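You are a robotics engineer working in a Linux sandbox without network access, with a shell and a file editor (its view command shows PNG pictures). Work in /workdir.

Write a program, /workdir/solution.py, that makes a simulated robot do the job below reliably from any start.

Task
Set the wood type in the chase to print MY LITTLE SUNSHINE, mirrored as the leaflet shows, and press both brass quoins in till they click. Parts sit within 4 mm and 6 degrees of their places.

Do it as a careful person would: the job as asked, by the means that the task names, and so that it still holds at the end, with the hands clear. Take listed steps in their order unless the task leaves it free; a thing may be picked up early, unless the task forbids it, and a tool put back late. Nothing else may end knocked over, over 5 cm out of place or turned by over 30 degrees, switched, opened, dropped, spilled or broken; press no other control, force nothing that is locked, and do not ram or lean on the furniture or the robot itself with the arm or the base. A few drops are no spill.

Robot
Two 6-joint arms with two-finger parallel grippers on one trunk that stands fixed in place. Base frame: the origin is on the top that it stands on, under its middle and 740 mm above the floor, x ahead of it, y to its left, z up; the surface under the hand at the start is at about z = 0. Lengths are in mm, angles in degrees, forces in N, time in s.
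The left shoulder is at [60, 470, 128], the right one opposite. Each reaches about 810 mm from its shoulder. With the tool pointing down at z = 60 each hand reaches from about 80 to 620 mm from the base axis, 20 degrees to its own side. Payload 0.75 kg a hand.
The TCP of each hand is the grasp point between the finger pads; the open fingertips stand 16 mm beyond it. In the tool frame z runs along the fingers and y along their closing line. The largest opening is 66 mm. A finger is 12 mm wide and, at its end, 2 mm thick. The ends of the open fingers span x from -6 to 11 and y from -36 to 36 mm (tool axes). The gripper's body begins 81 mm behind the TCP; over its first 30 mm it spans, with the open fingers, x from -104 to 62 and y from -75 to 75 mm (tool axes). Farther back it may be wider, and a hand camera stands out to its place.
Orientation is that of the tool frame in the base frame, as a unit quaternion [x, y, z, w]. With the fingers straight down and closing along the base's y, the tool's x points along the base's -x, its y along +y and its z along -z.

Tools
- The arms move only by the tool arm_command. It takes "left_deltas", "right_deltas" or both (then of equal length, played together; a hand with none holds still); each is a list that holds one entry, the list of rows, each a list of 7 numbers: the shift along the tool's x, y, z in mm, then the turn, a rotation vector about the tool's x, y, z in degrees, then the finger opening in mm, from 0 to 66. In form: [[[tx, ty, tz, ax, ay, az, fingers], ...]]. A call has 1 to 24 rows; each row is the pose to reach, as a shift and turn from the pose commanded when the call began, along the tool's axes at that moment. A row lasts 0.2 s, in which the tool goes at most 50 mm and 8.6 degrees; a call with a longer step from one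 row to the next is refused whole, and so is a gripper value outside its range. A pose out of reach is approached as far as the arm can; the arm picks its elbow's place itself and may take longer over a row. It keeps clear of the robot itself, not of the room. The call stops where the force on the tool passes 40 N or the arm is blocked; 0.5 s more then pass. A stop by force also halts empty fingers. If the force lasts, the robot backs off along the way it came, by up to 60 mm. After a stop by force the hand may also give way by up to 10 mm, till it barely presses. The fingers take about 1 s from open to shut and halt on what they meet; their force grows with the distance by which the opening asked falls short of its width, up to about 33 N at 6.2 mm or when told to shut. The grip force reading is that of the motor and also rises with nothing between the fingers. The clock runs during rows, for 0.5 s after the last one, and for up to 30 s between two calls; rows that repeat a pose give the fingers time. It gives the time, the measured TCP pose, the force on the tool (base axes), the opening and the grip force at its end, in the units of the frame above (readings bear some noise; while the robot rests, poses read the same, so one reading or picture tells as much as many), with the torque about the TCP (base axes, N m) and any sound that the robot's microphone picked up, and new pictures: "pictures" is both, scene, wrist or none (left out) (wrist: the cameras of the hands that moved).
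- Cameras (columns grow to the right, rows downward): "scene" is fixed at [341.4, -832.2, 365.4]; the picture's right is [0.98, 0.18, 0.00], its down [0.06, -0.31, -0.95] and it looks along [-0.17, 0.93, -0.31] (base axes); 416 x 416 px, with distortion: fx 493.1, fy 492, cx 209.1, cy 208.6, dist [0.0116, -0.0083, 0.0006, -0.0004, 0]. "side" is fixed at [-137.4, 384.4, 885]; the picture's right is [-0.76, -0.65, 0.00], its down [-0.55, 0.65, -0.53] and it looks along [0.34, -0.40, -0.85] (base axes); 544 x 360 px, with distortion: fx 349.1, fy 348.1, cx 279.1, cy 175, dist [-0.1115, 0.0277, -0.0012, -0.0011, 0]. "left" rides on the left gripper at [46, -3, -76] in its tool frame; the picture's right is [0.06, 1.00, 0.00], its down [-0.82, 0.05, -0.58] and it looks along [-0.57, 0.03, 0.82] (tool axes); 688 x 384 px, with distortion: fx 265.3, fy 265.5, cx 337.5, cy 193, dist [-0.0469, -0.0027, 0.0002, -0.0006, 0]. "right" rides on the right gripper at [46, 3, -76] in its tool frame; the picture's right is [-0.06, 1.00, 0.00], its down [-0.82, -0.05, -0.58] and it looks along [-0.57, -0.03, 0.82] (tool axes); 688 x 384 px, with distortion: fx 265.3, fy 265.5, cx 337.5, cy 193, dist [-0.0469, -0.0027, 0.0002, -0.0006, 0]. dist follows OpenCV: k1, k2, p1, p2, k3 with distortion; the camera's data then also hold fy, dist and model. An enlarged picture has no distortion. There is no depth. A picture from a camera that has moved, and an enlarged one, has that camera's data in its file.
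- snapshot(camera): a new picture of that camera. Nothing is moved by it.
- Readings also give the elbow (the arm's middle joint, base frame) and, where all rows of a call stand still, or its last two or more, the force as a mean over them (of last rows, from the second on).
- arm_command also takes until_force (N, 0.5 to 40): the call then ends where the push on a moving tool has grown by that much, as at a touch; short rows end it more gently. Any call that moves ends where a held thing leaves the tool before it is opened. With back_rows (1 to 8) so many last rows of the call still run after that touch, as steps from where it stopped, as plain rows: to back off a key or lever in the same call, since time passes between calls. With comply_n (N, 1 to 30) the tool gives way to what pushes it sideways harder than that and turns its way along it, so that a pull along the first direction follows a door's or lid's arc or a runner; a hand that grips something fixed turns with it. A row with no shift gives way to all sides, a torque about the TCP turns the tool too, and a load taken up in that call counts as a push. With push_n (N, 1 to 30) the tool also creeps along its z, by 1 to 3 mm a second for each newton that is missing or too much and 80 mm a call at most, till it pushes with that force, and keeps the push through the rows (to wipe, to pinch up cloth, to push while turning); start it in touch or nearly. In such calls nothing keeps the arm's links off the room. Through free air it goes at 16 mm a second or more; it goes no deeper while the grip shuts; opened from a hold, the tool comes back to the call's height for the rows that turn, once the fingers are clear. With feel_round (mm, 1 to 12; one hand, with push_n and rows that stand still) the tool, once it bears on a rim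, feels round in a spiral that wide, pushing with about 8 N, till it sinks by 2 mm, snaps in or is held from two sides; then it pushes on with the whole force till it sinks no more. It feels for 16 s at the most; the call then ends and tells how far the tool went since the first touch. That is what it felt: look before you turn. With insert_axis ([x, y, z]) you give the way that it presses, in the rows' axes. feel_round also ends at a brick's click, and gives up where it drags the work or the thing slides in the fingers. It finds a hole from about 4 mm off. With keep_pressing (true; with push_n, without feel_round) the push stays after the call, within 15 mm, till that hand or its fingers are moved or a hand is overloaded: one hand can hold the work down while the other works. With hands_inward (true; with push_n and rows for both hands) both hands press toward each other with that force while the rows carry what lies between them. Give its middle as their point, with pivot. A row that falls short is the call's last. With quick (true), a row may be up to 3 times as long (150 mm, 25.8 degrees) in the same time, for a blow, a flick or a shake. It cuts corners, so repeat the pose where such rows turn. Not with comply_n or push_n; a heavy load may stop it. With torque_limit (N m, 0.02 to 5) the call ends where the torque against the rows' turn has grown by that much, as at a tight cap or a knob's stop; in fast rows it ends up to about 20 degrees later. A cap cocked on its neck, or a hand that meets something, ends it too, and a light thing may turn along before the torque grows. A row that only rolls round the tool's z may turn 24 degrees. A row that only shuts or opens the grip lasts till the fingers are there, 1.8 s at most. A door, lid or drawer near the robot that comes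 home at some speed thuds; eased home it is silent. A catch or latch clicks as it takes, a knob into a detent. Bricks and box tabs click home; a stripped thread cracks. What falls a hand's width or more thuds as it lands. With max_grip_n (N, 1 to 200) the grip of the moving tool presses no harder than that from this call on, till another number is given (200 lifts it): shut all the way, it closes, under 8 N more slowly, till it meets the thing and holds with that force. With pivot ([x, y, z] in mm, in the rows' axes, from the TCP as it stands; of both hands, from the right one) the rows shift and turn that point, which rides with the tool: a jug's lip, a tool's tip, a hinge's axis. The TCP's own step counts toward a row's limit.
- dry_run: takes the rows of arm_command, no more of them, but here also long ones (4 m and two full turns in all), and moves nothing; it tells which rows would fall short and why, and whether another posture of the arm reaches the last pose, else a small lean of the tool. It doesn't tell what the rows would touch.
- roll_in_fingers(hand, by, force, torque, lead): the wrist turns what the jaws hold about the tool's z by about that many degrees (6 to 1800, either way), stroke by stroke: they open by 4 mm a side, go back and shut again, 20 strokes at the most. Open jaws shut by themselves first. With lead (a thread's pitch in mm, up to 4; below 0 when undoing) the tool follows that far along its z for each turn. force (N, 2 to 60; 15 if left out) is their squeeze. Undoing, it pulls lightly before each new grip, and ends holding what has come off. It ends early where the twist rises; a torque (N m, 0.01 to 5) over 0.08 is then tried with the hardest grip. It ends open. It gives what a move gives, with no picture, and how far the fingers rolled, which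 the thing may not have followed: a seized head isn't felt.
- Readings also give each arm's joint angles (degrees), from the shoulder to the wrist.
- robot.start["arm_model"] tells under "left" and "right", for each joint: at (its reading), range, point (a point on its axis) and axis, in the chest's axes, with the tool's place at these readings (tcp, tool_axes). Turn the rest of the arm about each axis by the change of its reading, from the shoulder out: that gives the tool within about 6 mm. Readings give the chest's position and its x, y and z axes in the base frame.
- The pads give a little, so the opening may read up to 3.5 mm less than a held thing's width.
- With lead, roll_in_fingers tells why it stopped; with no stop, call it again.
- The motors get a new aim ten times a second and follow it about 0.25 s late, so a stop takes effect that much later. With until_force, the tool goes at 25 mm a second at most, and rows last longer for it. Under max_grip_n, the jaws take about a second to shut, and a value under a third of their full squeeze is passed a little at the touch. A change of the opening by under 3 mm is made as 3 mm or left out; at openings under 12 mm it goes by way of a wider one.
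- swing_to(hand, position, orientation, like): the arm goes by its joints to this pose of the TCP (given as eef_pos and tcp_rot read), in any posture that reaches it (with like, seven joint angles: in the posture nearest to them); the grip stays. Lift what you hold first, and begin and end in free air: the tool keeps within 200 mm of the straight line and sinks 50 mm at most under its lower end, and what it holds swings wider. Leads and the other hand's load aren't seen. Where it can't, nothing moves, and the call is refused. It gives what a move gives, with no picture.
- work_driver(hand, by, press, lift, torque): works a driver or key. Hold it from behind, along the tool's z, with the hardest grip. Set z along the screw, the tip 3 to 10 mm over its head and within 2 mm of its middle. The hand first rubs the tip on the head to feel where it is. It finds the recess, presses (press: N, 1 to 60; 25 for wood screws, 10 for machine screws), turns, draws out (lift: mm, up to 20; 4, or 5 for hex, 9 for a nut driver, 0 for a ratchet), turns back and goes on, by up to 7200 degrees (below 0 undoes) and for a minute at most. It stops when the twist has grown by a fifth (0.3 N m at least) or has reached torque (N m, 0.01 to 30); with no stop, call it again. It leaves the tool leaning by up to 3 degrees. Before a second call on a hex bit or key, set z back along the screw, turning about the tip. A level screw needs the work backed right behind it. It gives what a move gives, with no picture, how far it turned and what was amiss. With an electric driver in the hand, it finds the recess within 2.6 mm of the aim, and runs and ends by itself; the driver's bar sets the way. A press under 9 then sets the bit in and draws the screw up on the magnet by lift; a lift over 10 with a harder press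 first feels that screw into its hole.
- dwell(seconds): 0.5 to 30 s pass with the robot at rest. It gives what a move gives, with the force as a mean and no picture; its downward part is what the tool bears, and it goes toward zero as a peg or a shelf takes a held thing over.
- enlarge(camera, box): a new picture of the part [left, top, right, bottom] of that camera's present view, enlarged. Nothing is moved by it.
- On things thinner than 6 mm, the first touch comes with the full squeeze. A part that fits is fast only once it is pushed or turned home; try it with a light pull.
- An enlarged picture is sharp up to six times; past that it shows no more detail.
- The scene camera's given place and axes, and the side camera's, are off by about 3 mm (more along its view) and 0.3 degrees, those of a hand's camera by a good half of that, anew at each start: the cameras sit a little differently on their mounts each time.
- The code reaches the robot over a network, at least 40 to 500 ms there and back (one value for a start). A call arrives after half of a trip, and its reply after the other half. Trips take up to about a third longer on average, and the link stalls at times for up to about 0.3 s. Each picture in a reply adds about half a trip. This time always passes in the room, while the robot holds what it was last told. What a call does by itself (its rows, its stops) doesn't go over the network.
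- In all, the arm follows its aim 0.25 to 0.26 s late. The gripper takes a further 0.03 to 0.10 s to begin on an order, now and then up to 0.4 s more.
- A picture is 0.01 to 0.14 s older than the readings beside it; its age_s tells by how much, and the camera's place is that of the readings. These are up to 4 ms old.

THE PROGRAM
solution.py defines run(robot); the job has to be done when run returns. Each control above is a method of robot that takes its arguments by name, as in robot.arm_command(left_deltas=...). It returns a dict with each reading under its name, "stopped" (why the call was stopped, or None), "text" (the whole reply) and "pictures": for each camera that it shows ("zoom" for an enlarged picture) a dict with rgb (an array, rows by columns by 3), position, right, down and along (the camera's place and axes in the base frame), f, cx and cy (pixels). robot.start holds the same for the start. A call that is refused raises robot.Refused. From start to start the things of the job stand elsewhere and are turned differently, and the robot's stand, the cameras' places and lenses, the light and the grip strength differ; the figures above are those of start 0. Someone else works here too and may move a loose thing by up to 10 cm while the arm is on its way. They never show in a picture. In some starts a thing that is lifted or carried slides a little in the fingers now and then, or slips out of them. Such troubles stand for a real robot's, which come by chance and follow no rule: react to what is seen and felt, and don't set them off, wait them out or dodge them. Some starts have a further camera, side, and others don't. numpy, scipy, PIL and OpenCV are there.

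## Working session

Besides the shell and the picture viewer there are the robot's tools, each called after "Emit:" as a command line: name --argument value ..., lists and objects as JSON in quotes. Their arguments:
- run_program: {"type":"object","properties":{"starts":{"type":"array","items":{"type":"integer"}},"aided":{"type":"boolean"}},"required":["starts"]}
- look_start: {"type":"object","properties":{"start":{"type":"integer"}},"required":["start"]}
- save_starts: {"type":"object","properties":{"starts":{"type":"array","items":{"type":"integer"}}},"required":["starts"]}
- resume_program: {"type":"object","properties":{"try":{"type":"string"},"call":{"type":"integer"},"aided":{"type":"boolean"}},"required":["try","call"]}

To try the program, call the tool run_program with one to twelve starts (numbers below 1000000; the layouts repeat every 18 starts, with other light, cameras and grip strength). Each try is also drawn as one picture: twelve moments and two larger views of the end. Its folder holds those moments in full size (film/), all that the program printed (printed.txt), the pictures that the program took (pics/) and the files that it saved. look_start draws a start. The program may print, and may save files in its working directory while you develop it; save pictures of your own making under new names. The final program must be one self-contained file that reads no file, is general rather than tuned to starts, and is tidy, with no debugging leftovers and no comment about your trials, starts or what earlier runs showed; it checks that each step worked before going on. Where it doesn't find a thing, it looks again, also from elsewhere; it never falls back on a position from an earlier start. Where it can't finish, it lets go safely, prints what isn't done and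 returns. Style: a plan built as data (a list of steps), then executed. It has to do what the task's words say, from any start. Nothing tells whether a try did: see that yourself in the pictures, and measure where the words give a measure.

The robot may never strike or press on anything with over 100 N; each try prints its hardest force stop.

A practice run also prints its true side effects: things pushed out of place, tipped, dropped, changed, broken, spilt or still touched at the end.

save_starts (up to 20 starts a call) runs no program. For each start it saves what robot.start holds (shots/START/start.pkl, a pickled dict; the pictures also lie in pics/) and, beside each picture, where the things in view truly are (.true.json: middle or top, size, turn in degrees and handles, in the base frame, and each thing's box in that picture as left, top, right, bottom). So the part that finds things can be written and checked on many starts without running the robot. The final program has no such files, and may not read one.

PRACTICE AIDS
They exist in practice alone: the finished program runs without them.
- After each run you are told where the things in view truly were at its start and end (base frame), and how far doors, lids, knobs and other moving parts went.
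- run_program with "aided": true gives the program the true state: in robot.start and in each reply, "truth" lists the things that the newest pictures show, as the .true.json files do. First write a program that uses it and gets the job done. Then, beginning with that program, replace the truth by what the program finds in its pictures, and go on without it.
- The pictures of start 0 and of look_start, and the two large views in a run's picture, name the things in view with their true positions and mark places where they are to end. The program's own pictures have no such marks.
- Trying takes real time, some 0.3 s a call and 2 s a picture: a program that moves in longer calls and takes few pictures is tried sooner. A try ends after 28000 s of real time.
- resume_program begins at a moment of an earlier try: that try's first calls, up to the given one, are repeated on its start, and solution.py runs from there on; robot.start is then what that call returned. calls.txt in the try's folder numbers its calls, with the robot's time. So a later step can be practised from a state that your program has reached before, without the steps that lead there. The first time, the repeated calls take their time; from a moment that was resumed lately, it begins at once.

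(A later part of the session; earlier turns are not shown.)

```bash
cd /workdir; cat > solution.py <<'E'
import numpy as np, cv2
from scipy.spatial.transform import Rotation as Rot
def save(n,p): cv2.imwrite(n+'.png',p['rgb'][:,:,::-1]); print(n,{k:(v if k!='rgb' else v.shape) for k,v in p.items()})
def run(robot):
    import inspect
    print([a for a in dir(robot) if not a.startswith('_')])
    for i,(cam,box) in enumerate([('side',[205,0,370,110]),('side',[225,150,345,230]),('left',[280,140,450,235]),('left',[130,140,480,384])]):
        r=robot.enlarge(camera=cam,box=box)
        print(r['text']); save(f'z{i}',r['pictures']['zoom'])
    r=robot.swing_to(hand='right',position=[300,-300,250],orientation=[0,1,0,0]); print(r['text'])
    r=robot.swing_to(hand='left',position=[300,300,250],orientation=[0,1,0,0]); print(r['text'])
    for i,(cam,box) in enumerate([('side',[185,0,365,120]),('side',[185,0,275,60]),('side',[275,0,365,60]),('side',[185,55,275,115]),('side',[275,55,365,115])]):
        r=robot.enlarge(camera=cam,box=box)
        print(r['text']); save(f'y{i}',r['pictures']['zoom'])
    r=robot.swing_to(hand='right',position=[250,-20,150],orientation=[0,1,0,0]); print(r['text'])
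    r=robot.snapshot(camera='right'); print(r['text']); save('r0',r['pictures']['right'])
    for i,box in enumerate([[200,100,480,256],[200,200,480,356]]):
        r=robot.enlarge(camera='right',box=box); save(f'x{i}',r['pictures']['zoom'])
    r=robot.swing_to(hand='right',position=[260,-20,110],orientation=(Rot.from_euler('y',20,degrees=True)*Rot.from_quat([0,1,0,0])).as_quat().tolist()); print(r['text'])
    r=robot.snapshot(camera='right'); print(r['text']); save('r1',r['pictures']['right'])
E
```

```text
(no output)
```

Emit:
run_program --starts '[7]' --aided true

```text
start 7: the program ran to its end; ended at 7 s after 17 calls; force stops 0; side effects: none; picture: runs/003_start7/film.png
truly, at the start (base frame, mm): letter m type block middle [382.0, -358.0, 10.0], turned -62.0 degrees; letter y type block middle [462.0, 66.0, 19.0], turned -39.0 degrees; blank spacing block middle [283.0, -255.0, 17.0], turned -49.0 degrees; letter l type block middle [178.0, 161.0, 19.0], turned -108.0 degrees; letter i type block middle [237.0, 359.0, 12.0], turned 45.0 degrees; letter t type block middle [371.0, -233.0, 19.0], turned 17.0 degrees; letter t type block middle [443.0, 129.0, 19.0], turned -20.0 degrees; letter l type block middle [244.0, 278.0, 19.0], turned -16.0 degrees; letter e type block middle [433.0, -94.0, 19.0], turned -80.0 degrees; letter s type block middle [392.0, -26.0, 19.0], turned -108.0 degrees; letter u type block middle [290.0, 356.0, 8.0], turned -4.0 degrees; letter n type block middle [118.0, -58.0, 12.0], turned 137.0 degrees; letter s type block middle [408.0, -187.0, 19.0], turned 79.0 degrees; letter h type block middle [392.0, 307.0, 19.0], turned 63.0 degrees; letter i type block middle [344.0, -47.0, 19.0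], turned 78.0 degrees; letter n type block middle [300.0, -335.0, 19.0], turned -149.0 degrees
truly, at the end (base frame, mm): letter m type block middle [382.0, -358.0, 10.0], turned -62.0 degrees; letter y type block middle [462.0, 66.0, 19.0], turned -39.0 degrees; blank spacing block middle [283.0, -255.0, 17.0], turned -49.0 degrees; letter l type block middle [178.0, 161.0, 19.0], turned -108.0 degrees; letter i type block middle [237.0, 359.0, 12.0], turned 45.0 degrees; letter t type block middle [371.0, -233.0, 19.0], turned 17.0 degrees; letter t type block middle [443.0, 129.0, 19.0], turned -20.0 degrees; letter l type block middle [244.0, 278.0, 19.0], turned -16.0 degrees; letter e type block middle [433.0, -94.0, 19.0], turned -80.0 degrees; letter s type block middle [392.0, -26.0, 19.0], turned -108.0 degrees; letter u type block middle [290.0, 356.0, 8.0], turned -4.0 degrees; letter n type block middle [118.0, -58.0, 12.0], turned 137.0 degrees; letter s type block middle [408.0, -187.0, 19.0], turned 79.0 degrees; letter h type block middle [392.0, 307.0, 19.0], turned 63.0 degrees; letter i type block middle [344.0, -47.0, 19.0], turned 78.0 degrees; letter n type block middle [300.0, -335.0, 19.0], turned -149.0 degrees
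force: [9.5, -8.9, 6.0]
left_torque: [0.25, 0.24, 0.03]
left_grip_width: 66.0
left_finger_force: 0.1
left_joint angles: [35.3, -10.8, 0.0, 99.2, 0.0, 93.2, 35.4]
left_elbow: [62.0, 468.8, 434.1]
right_eef_pos: [249.4, -25.0, 143.9]
right_tcp_rot: [-0.001, 1.0, -0.01, -0.004]
right_ft_force: [-7.4, -18.0, -5.2]
right_torque: [-0.36, 0.21, 0.01]
right_grip_width: 66.0
right_finger_force: 0.1
right_joint angles: [67.0, 27.0, 0.0, 67.7, 0.0, 86.6, 66.8]
right_elbow: [134.0, -296.1, 368.1]
chest position: [-0.2, 0.1, 128.0]
chest axes: [[1.0, 0.0, 0.0], [0.0, 1.0, 0.0], [0.0, 0.0, 1.0]]
taken
r0 {'position': array([203.8, -20.7, 219.8]), 'right': array([ 0.059 ,  0.9981, -0.0215]), 'down': array([ 0.8205, -0.0362,  0.5704]), 'along': array([ 0.5686, -0.0512, -0.8211]), 'f': 265.3, 'cx': 337.5, 'cy': 193.0, 'fy': 265.5, 'dist': array([-0.0469, -0.0027,  0.0002, -0.0006,  0.    ]), 'model': 'radial', 'age_s': 0.045, 'rgb': (384, 688, 3)}
x0 {'position': array([203.8, -20.5, 219.6]), 'right': array([ 0.0592,  0.998 , -0.0212]), 'down': array([ 0.8205, -0.0366,  0.5705]), 'along': array([ 0.5687, -0.0511, -0.8211]), 'f': 637.4, 'cx': 337.2, 'cy': 228.2, 'age_s': 0.045, 'rgb': (382, 688, 3)}
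x1 {'position': array([203.9, -20.4, 219.5]), 'right': array([ 0.0592,  0.998 , -0.0211]), 'down': array([ 0.8204, -0.0367,  0.5706]), 'along': array([ 0.5687, -0.051 , -0.821 ]), 'f': 626.5, 'cx': 337.0, 'cy': -16.5, 'age_s': 0.055, 'rgb': (382, 688, 3)}
t: 6.7
left_eef_pos: [301.9, 298.4, 242.3]
left_tcp_rot: [-0.001, 1.0, 0.008, -0.011]
left_ft_force: [7.9, -6.8, 4.7]
left_torque: [0.25, 0.2, 0.03]
left_grip_width: 66.0
left_finger_force: 0.1
left_joint angles: [35.3, -10.8, 0.0, 99.3, 0.0, 93.2, 35.4]
left_elbow: [62.0, 468.8, 434.1]
right_eef_pos: [258.5, -22.9, 103.3]
right_tcp_rot: [0.002, 0.985, -0.009, -0.173]
right_ft_force: [-12.6, -22.0, -4.0]
right_torque: [0.26, -0.28, -0.13]
right_grip_width: 66.0
right_finger_force: 0.0
right_joint angles: [59.4, 36.5, 0.0, 61.6, 16.6, 93.0, 58.8]
right_elbow: [175.0, -275.0, 334.1]
chest position: [-0.2, 0.1, 128.0]
chest axes: [[1.0, 0.0, 0.0], [0.0, 1.0, 0.0], [0.0, 0.0, 1.0]]
taken
r1 {'position': array([241. , -18.9, 189.7]), 'right': array([ 0.0575,  0.9975, -0.0394]), 'down': array([ 0.964 , -0.0453,  0.2621]), 'along': array([ 0.2598, -0.053 , -0.9643]), 'f': 265.3, 'cx': 337.5, 'cy': 193.0, 'fy': 265.5, 'dist': array([-0.0469, -0.0027,  0.0002, -0.0006,  0.    ]), 'model': 'radial', 'age_s': 0.041, 'rgb': (384, 688, 3)}
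```

```bash
cd /workdir; ls -R runs/003_start7 | head -70; cat runs/003_start7/calls.txt; head -c 1500 runs/003_start7/printed.txt; cd runs/003_start7; python3 -c "
import cv2,numpy as np,glob
def f(n): return cv2.imread(glob.glob('**/'+n+'.png',recursive=True)[0])
ims=[f(n) for n in ['y1','y2','y3','y4']]
print([i.shape for i in ims])
H=max(i.shape[0] for i in ims);W=max(i.shape[1] for i in ims)
ims=[cv2.copyMakeBorder(i,0,H-i.shape[0],0,W-i.shape[1],0) for i in ims]
cv2.imwrite('/workdir/dev/a.png',cv2.resize(np.vstack([np.hstack(ims[:2]),np.hstack(ims[2:])]),None,fx=1.4,fy=1.4,interpolation=cv2.INTER_CUBIC))
ims=[f(n) for n in ['r0','r1','x0','x1','z2','z3']]
H=max(i.shape[0] for i in ims);W=max(i.shape[1] for i in ims)
ims=[cv2.copyMakeBorder(i,0,H-i.shape[0],0,W-i.shape[1],0) for i in ims]
cv2.imwrite('/workdir/dev/b.png',np.vstack([np.hstack(ims[:2]),np.hstack(ims[2:4]),np.hstack(ims[4:])]))
"
```

```text
runs/003_start7:
calls.txt
film
film.png
pics
printed.txt
r0.png
r1.png
solution.py
x0.png
x1.png
y0.png
y1.png
y2.png
y3.png
y4.png
z0.png
z1.png
z2.png
z3.png

runs/003_start7/film:
00_0s.png
01_0s.png
02_0s.png
03_5s.png
04_5s.png
05_5s.png
06_5s.png
07_5s.png
08_5s.png
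09_7s.png
10_7s.png
11_7s.png

runs/003_start7/pics:
000_left.json
000_left.png
000_right.json
000_right.png
000_scene.json
000_scene.png
000_side.json
000_side.png
001_zoom.json
001_zoom.png
002_zoom.json
002_zoom.png
003_zoom.json
003_zoom.png
004_zoom.json
004_zoom.png
007_zoom.json
007_zoom.png
008_zoom.json
008_zoom.png
009_zoom.json
009_zoom.png
010_zoom.json
010_zoom.png
011_zoom.json
011_zoom.png
014_right.json
014_right.png
015_zoom.json
015_zoom.png
016_zoom.json
016_zoom.png
018_right.json
018_right.png
1 0.1 s enlarge
2 0.2 s enlarge
3 0.3 s enlarge
4 0.4 s enlarge
5 1.6 s swing_to
6 3.3 s swing_to
7 3.4 s enlarge
8 3.5 s enlarge
9 3.5 s enlarge
10 3.6 s enlarge
11 3.7 s enlarge
12 5.3 s swing_to
13 5.4 s snapshot
14 5.5 s enlarge
15 5.6 s enlarge
16 6.7 s swing_to
17 6.8 s snapshot
['Refused', 'start']
3.15 times; it has an f, cx and cy of its own
z0 {'position': array([ -44.7,   20.1, 1033.4]), 'right': array([-0.0224, -0.9998,  0.    ]), 'down': array([-0.9526,  0.0213, -0.3035]), 'along': array([ 0.3034, -0.0068, -0.9528]), 'f': 1394.6, 'cx': 244.3, 'cy': 564.0, 'age_s': 0.036, 'rgb': (358, 544, 3)}
4.45 times; it has an f, cx and cy of its own
z1 {'position': array([ -44.7,   20.1, 1033.4]), 'right': array([-0.0224, -0.9998,  0.    ]), 'down': array([-0.9526,  0.0213, -0.3035]), 'along': array([ 0.3034, -0.0068, -0.9528]), 'f': 1971.8, 'cx': 245.3, 'cy': 111.7, 'age_s': 0.037, 'rgb': (358, 544, 3)}
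3.99 times; it has an f, cx and cy of its own
z2 {'position': array([301.1,  67.2, 293.8]), 'right': array([-0.0588,  0.9982,  0.0122]), 'down': array([0.8215, 0.0415, 0.5687]), 'along': array([ 0.5672,  0.0434, -0.8224]), 'f': 1057.6, 'cx': 232.2, 'cy': 213.3, 'age_s': 0.024, 'rgb': (382, 688, 3)}
1.48 times; it has an f, cx and cy of its own
z3 {'position': array([301.2,  67.2, 293.8]), 'right': array([-0.0589,  0.9982,  0.0124]), 'down': array([0.8214, 0.0414, 0.5689]), 'along': array([ 0.5674,  0.0437, -0.8222]), 'f': 392.3, 'cx': 397.2, 'cy': 81.0, 'age_s': 0.024, 'rgb': (382, 688, 3)}
t: 1.6
left_eef_pos: [347.1, 71.5, 217.3]
left_tcp_rot: [0.0, 1.0, 0.007, -0.004]
left_ft_force: [1.6, -2.3, 1.9]
left_torque: [-0.06, 0.1, -0.01]
left_grip_width: 66.0
left_finger_force: 0.0
left_joint angles: [54.3, 29.6, 0.0, 49.3, 0.0, 102.1, 54.2]
left_elbow: [177[(358, 544, 3), (358, 544, 3), (358, 544, 3), (358, 544, 3)]
```

View /workdir/dev/a.png

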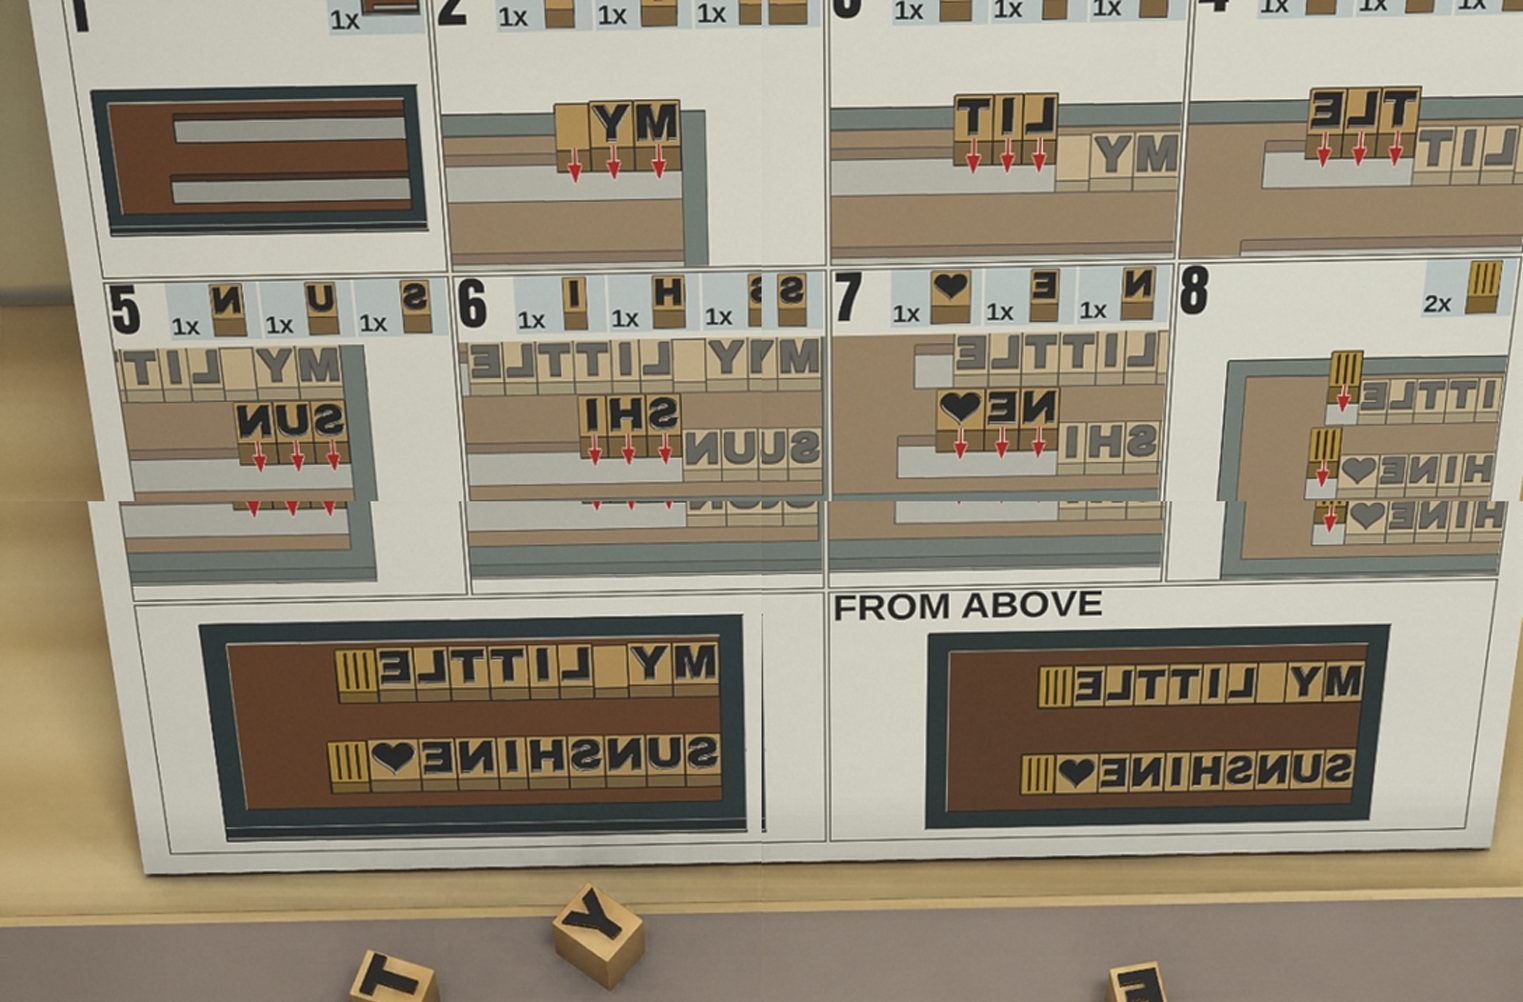

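View /workdir/dev/b.png

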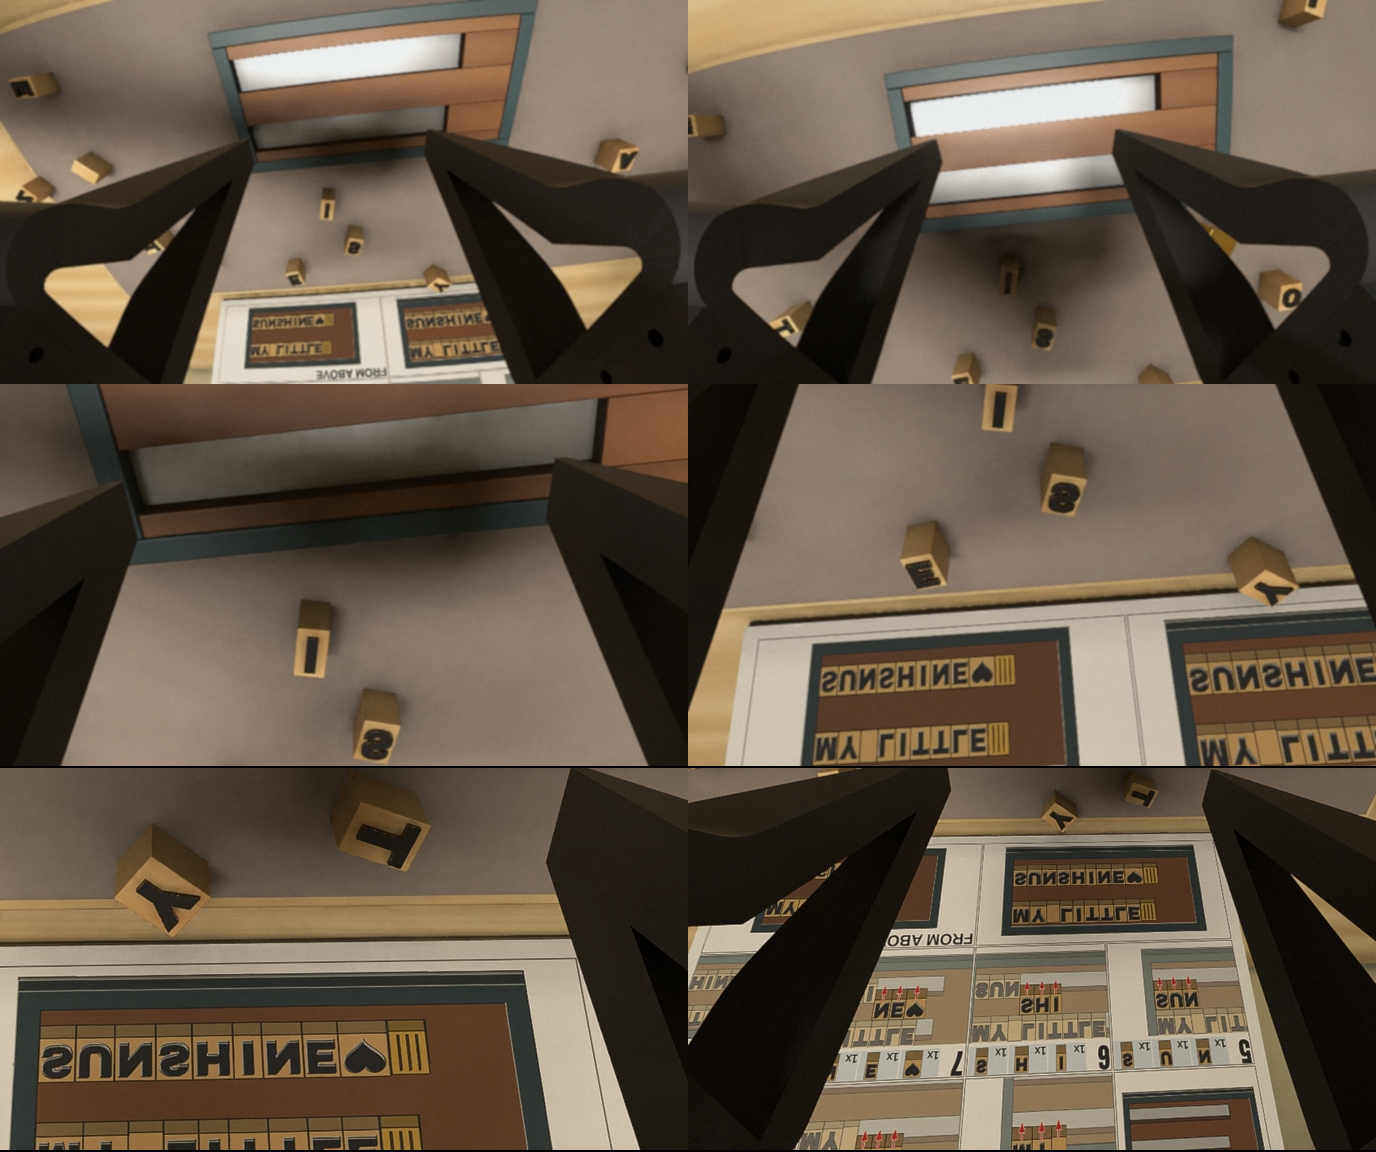

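Emit:
run_program --starts '[7]' --aided true

```text
start 7: the program ran to its end; ended at 138 s after 173 calls; force stops 0; side effects: none; picture: runs/004_start7/film.png
truly, at the start (base frame, mm): letter m type block middle [382.0, -358.0, 10.0], turned -62.0 degrees; letter y type block middle [462.0, 66.0, 19.0], turned -39.0 degrees; blank spacing block middle [283.0, -255.0, 17.0], turned -49.0 degrees; letter l type block middle [178.0, 161.0, 19.0], turned -108.0 degrees; letter i type block middle [237.0, 359.0, 12.0], turned 45.0 degrees; letter t type block middle [371.0, -233.0, 19.0], turned 17.0 degrees; letter t type block middle [443.0, 129.0, 19.0], turned -20.0 degrees; letter l type block middle [244.0, 278.0, 19.0], turned -16.0 degrees; letter e type block middle [433.0, -94.0, 19.0], turned -80.0 degrees; letter s type block middle [392.0, -26.0, 19.0], turned -108.0 degrees; letter u type block middle [290.0, 356.0, 8.0], turned -4.0 degrees; letter n type block middle [118.0, -58.0, 12.0], turned 137.0 degrees; letter s type block middle [408.0, -187.0, 19.0], turned 79.0 degrees; letter h type block middle [392.0, 307.0, 19.0], turned 63.0 degrees; letter i type block middle [344.0, -47.0, 19.0], turned 78.0 degrees; letter n type block middle [300.0, -335.0, 19.0], turned -149.0 degrees
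truly, at the end (base frame, mm): letter m type block middle [382.0, -358.0, 10.0], turned -62.0 degrees; letter y type block middle [462.0, 66.0, 19.0], turned -39.0 degrees; blank spacing block middle [283.0, -255.0, 17.0], turned -49.0 degrees; letter l type block middle [178.0, 161.0, 19.0], turned -108.0 degrees; letter i type block middle [237.0, 359.0, 12.0], turned 45.0 degrees; letter t type block middle [371.0, -233.0, 19.0], turned 17.0 degrees; letter t type block middle [443.0, 129.0, 19.0], turned -20.0 degrees; letter l type block middle [244.0, 278.0, 19.0], turned -16.0 degrees; letter e type block middle [433.0, -94.0, 19.0], turned -80.0 degrees; letter s type block middle [392.0, -26.0, 19.0], turned -108.0 degrees; letter u type block middle [290.0, 356.0, 8.0], turned -4.0 degrees; letter n type block middle [118.0, -58.0, 12.0], turned 137.0 degrees; letter s type block middle [408.0, -187.0, 19.0], turned 79.0 degrees; letter h type block middle [392.0, 307.0, 19.0], turned 63.0 degrees; letter i type block middle [344.0, -47.0, 19.0], turned 78.0 degrees; letter n type block middle [300.0, -335.0, 19.0], turned -149.0 degrees
2.640e+01  0.000e+00  7.440e+01 -1.000e-01  7.980e+01
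  1.567e+02]
2 [250. -30. 117.] [250.6 -30.  113.6] [3.  6.6 5.6] [ 6.670e+01  2.640e+01  0.000e+00  7.450e+01 -1.000e-01  7.960e+01
  1.567e+02]
2 [250. -30. 116.] [250.1 -30.5 112.1] [3.3 6.9 6.2] [ 6.670e+01  2.640e+01  0.000e+00  7.470e+01 -1.000e-01  7.940e+01
  1.567e+02]
2 [250. -30. 115.] [250.1 -30.4 111.7] [2.3 4.7 5.9] [ 6.670e+01  2.650e+01  0.000e+00  7.490e+01 -1.000e-01  7.930e+01
  1.567e+02]
2 [250. -30. 114.] [250.1 -30.4 111.5] [1.9 3.4 5.9] [ 6.670e+01  2.650e+01  0.000e+00  7.490e+01 -1.000e-01  7.920e+01
  1.567e+02]
2 [250. -30. 113.] [250.2 -30.5 109.6] [3.  6.3 6.3] [ 6.670e+01  2.650e+01  0.000e+00  7.520e+01 -1.000e-01  7.890e+01
  1.567e+02]
2 [250. -30. 112.] [250.2 -30.5 109.3] [1.8 3.7 5.1] [ 6.670e+01  2.650e+01  0.000e+00  7.520e+01 -1.000e-01  7.890e+01
  1.567e+02]
2 [250. -30. 111.] [250.1 -30.3 109. ] [2.2 5.8 6.1] [ 6.670e+01  2.650e+01  0.000e+00  7.530e+01 -1.000e-01  7.870e+01
  1.567e+02]
2 [250. -30. 110.] [250.  -30.4 108.7] [0.7 1.4 5. ] [ 6.670e+01  2.650e+01  0.000e+00  7.530e+01 -1.000e-01  7.870e+01
  1.567e+02]
2 [250. -30. 111.] [250.  -30.4 108.5] [0.5 1.2 4.7] [ 6.670e+01  2.650e+01  0.000e+00  7.530e+01 -1.000e-01  7.860e+01
  1.567e+02]
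2 [250. -30. 112.] [249.9 -30.5 108.1] [-2.8 -5.2  0.8] [ 6.670e+01  2.650e+01  0.000e+00  7.540e+01 -1.000e-01  7.860e+01
  1.567e+02]
2 [250. -30. 113.] [249.9 -30.5 108. ] [-2.7 -4.7  1.1] [ 6.670e+01  2.650e+01  0.000e+00  7.540e+01 -1.000e-01  7.860e+01
  1.567e+02]
2 [250. -30. 114.] [249.8 -30.7 107.9] [-2.1 -5.1 -0.8] [ 6.670e+01  2.660e+01  0.000e+00  7.540e+01 -1.000e-01  7.870e+01
  1.567e+02]
2 [250. -30. 115.] [249.7 -31.2 108.2] [-4.2 -9.3 -2.3] [ 6.670e+01  2.660e+01  0.000e+00  7.530e+01 -1.000e-01  7.890e+01
  1.567e+02]
2 [250. -30. 116.] [249.5 -31.7 108.3] [ -6.9 -14.4  -4.9] [ 6.670e+01  2.660e+01  0.000e+00  7.530e+01 -1.000e-01  7.910e+01
  1.567e+02]
2 [250. -30. 117.] [249.6 -31.9 108.2] [ -5.1 -10.8  -3.7] [ 6.670e+01  2.660e+01  0.000e+00  7.530e+01 -1.000e-01  7.920e+01
  1.567e+02]
2 [250. -30. 118.] [249.4 -32.2 108.4] [ -4.4 -10.4  -4.3] [ 6.670e+01  2.660e+01  0.000e+00  7.530e+01 -1.000e-01  7.930e+01
  1.567e+02]
2 [250. -30. 119.] [249.4 -32.2 108.7] [-2.9 -7.3 -4.1] [ 6.670e+01  2.660e+01  0.000e+00  7.520e+01 -1.000e-01  7.940e+01
  1.567e+02]
2 [250. -30. 120.] [249.3 -32.4 109. ] [ -6.7 -14.7  -6. ] [ 6.670e+01  2.660e+01  0.000e+00  7.520e+01 -1.000e-01  7.960e+01
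  1.567e+02]
```

```bash
cd /workdir; cat > dev/lg.py <<'E'
import pickle, numpy as np, cv2, glob
np.set_printoptions(suppress=True,precision=2,linewidth=200)
def load(run):
    d=glob.glob(f'/workdir/runs/{int(run):03d}_*')[0] if not isinstance(run,str) or run.isdigit() else run
    out=[]
    with open(d+'/log.pkl','rb') as f:
        while True:
            try: out.append(pickle.load(f))
            except (EOFError,pickle.UnpicklingError): break
    return out
def dec(p):
    q={k:v for k,v in p.items() if k!='png'}; q['rgb']=cv2.imdecode(p['png'],1)[:,:,::-1].copy(); return q
def pics(L,tag=None):
    return [(e,c,dec(p)) for e in L if tag is None or e['tag']==tag for c,p in e['r']['pictures'].items()]
def mont(ims,cols,fn='/workdir/dev/a.png',scale=1,rgb=True):
    ims=[np.ascontiguousarray(i if i.ndim==3 else np.dstack([i]*3)) for i in ims]
    H=max(i.shape[0] for i in ims);W=max(i.shape[1] for i in ims)
    ims=[cv2.copyMakeBorder(i,0,H-i.shape[0],0,W-i.shape[1],0) for i in ims]
    while len(ims)%cols: ims.append(ims[0]*0)
    M=np.vstack([np.hstack(ims[i:i+cols]) for i in range(0,len(ims),cols)])
    if scale!=1: M=cv2.resize(M,None,fx=scale,fy=scale,interpolation=cv2.INTER_AREA if scale<1 else cv2.INTER_CUBIC)
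    cv2.imwrite(fn,M[:,:,::-1] if rgb else M)
E
cd dev; python3 -c "
from lg import *
L=load(4)
print(L[-1]['wall']-L[0]['wall'])
print([(e['name'][:4],round(e['wall']-p['wall'],1)) for p,e in zip(L[:45],L[1:])])
P=pics(L,'chase')
mont([p['rgb'] for e,c,p in P if p['rgb'].shape[1]>600],2)
mont([p['rgb'] for e,c,p in P+pics(L,'side')[1:] if p['rgb'].shape[1]<600],3,'b.png')
mont([p['rgb'] for e,c,p in pics(L,'blocks')[1::2]],2,'c.png')
"
```

```text
100.16859436035156
[('swin', 1.4), ('swin', 0.9), ('snap', 0.4), ('enla', 0.3), ('enla', 0.3), ('enla', 0.3), ('arm_', 1.5), ('snap', 0.6), ('arm_', 1.8), ('snap', 0.7), ('arm_', 0.6), ('snap', 0.4), ('enla', 0.4), ('enla', 0.3), ('arm_', 1.2), ('snap', 0.6), ('enla', 0.5), ('enla', 0.4), ('arm_', 1.3), ('snap', 0.6), ('arm_', 0.7), ('arm_', 1.8), ('arm_', 1.9), ('snap', 0.5), ('arm_', 0.8), ('snap', 0.5), ('enla', 0.4), ('arm_', 0.8), ('arm_', 1.9), ('arm_', 0.6), ('snap', 0.5), ('enla', 0.4), ('arm_', 0.7), ('snap', 0.6), ('enla', 0.4), ('arm_', 1.1), ('snap', 0.5), ('enla', 0.4), ('arm_', 0.7), ('snap', 0.5), ('enla', 0.4), ('arm_', 0.9), ('snap', 0.5), ('enla', 0.4), ('arm_', 0.8)]
```

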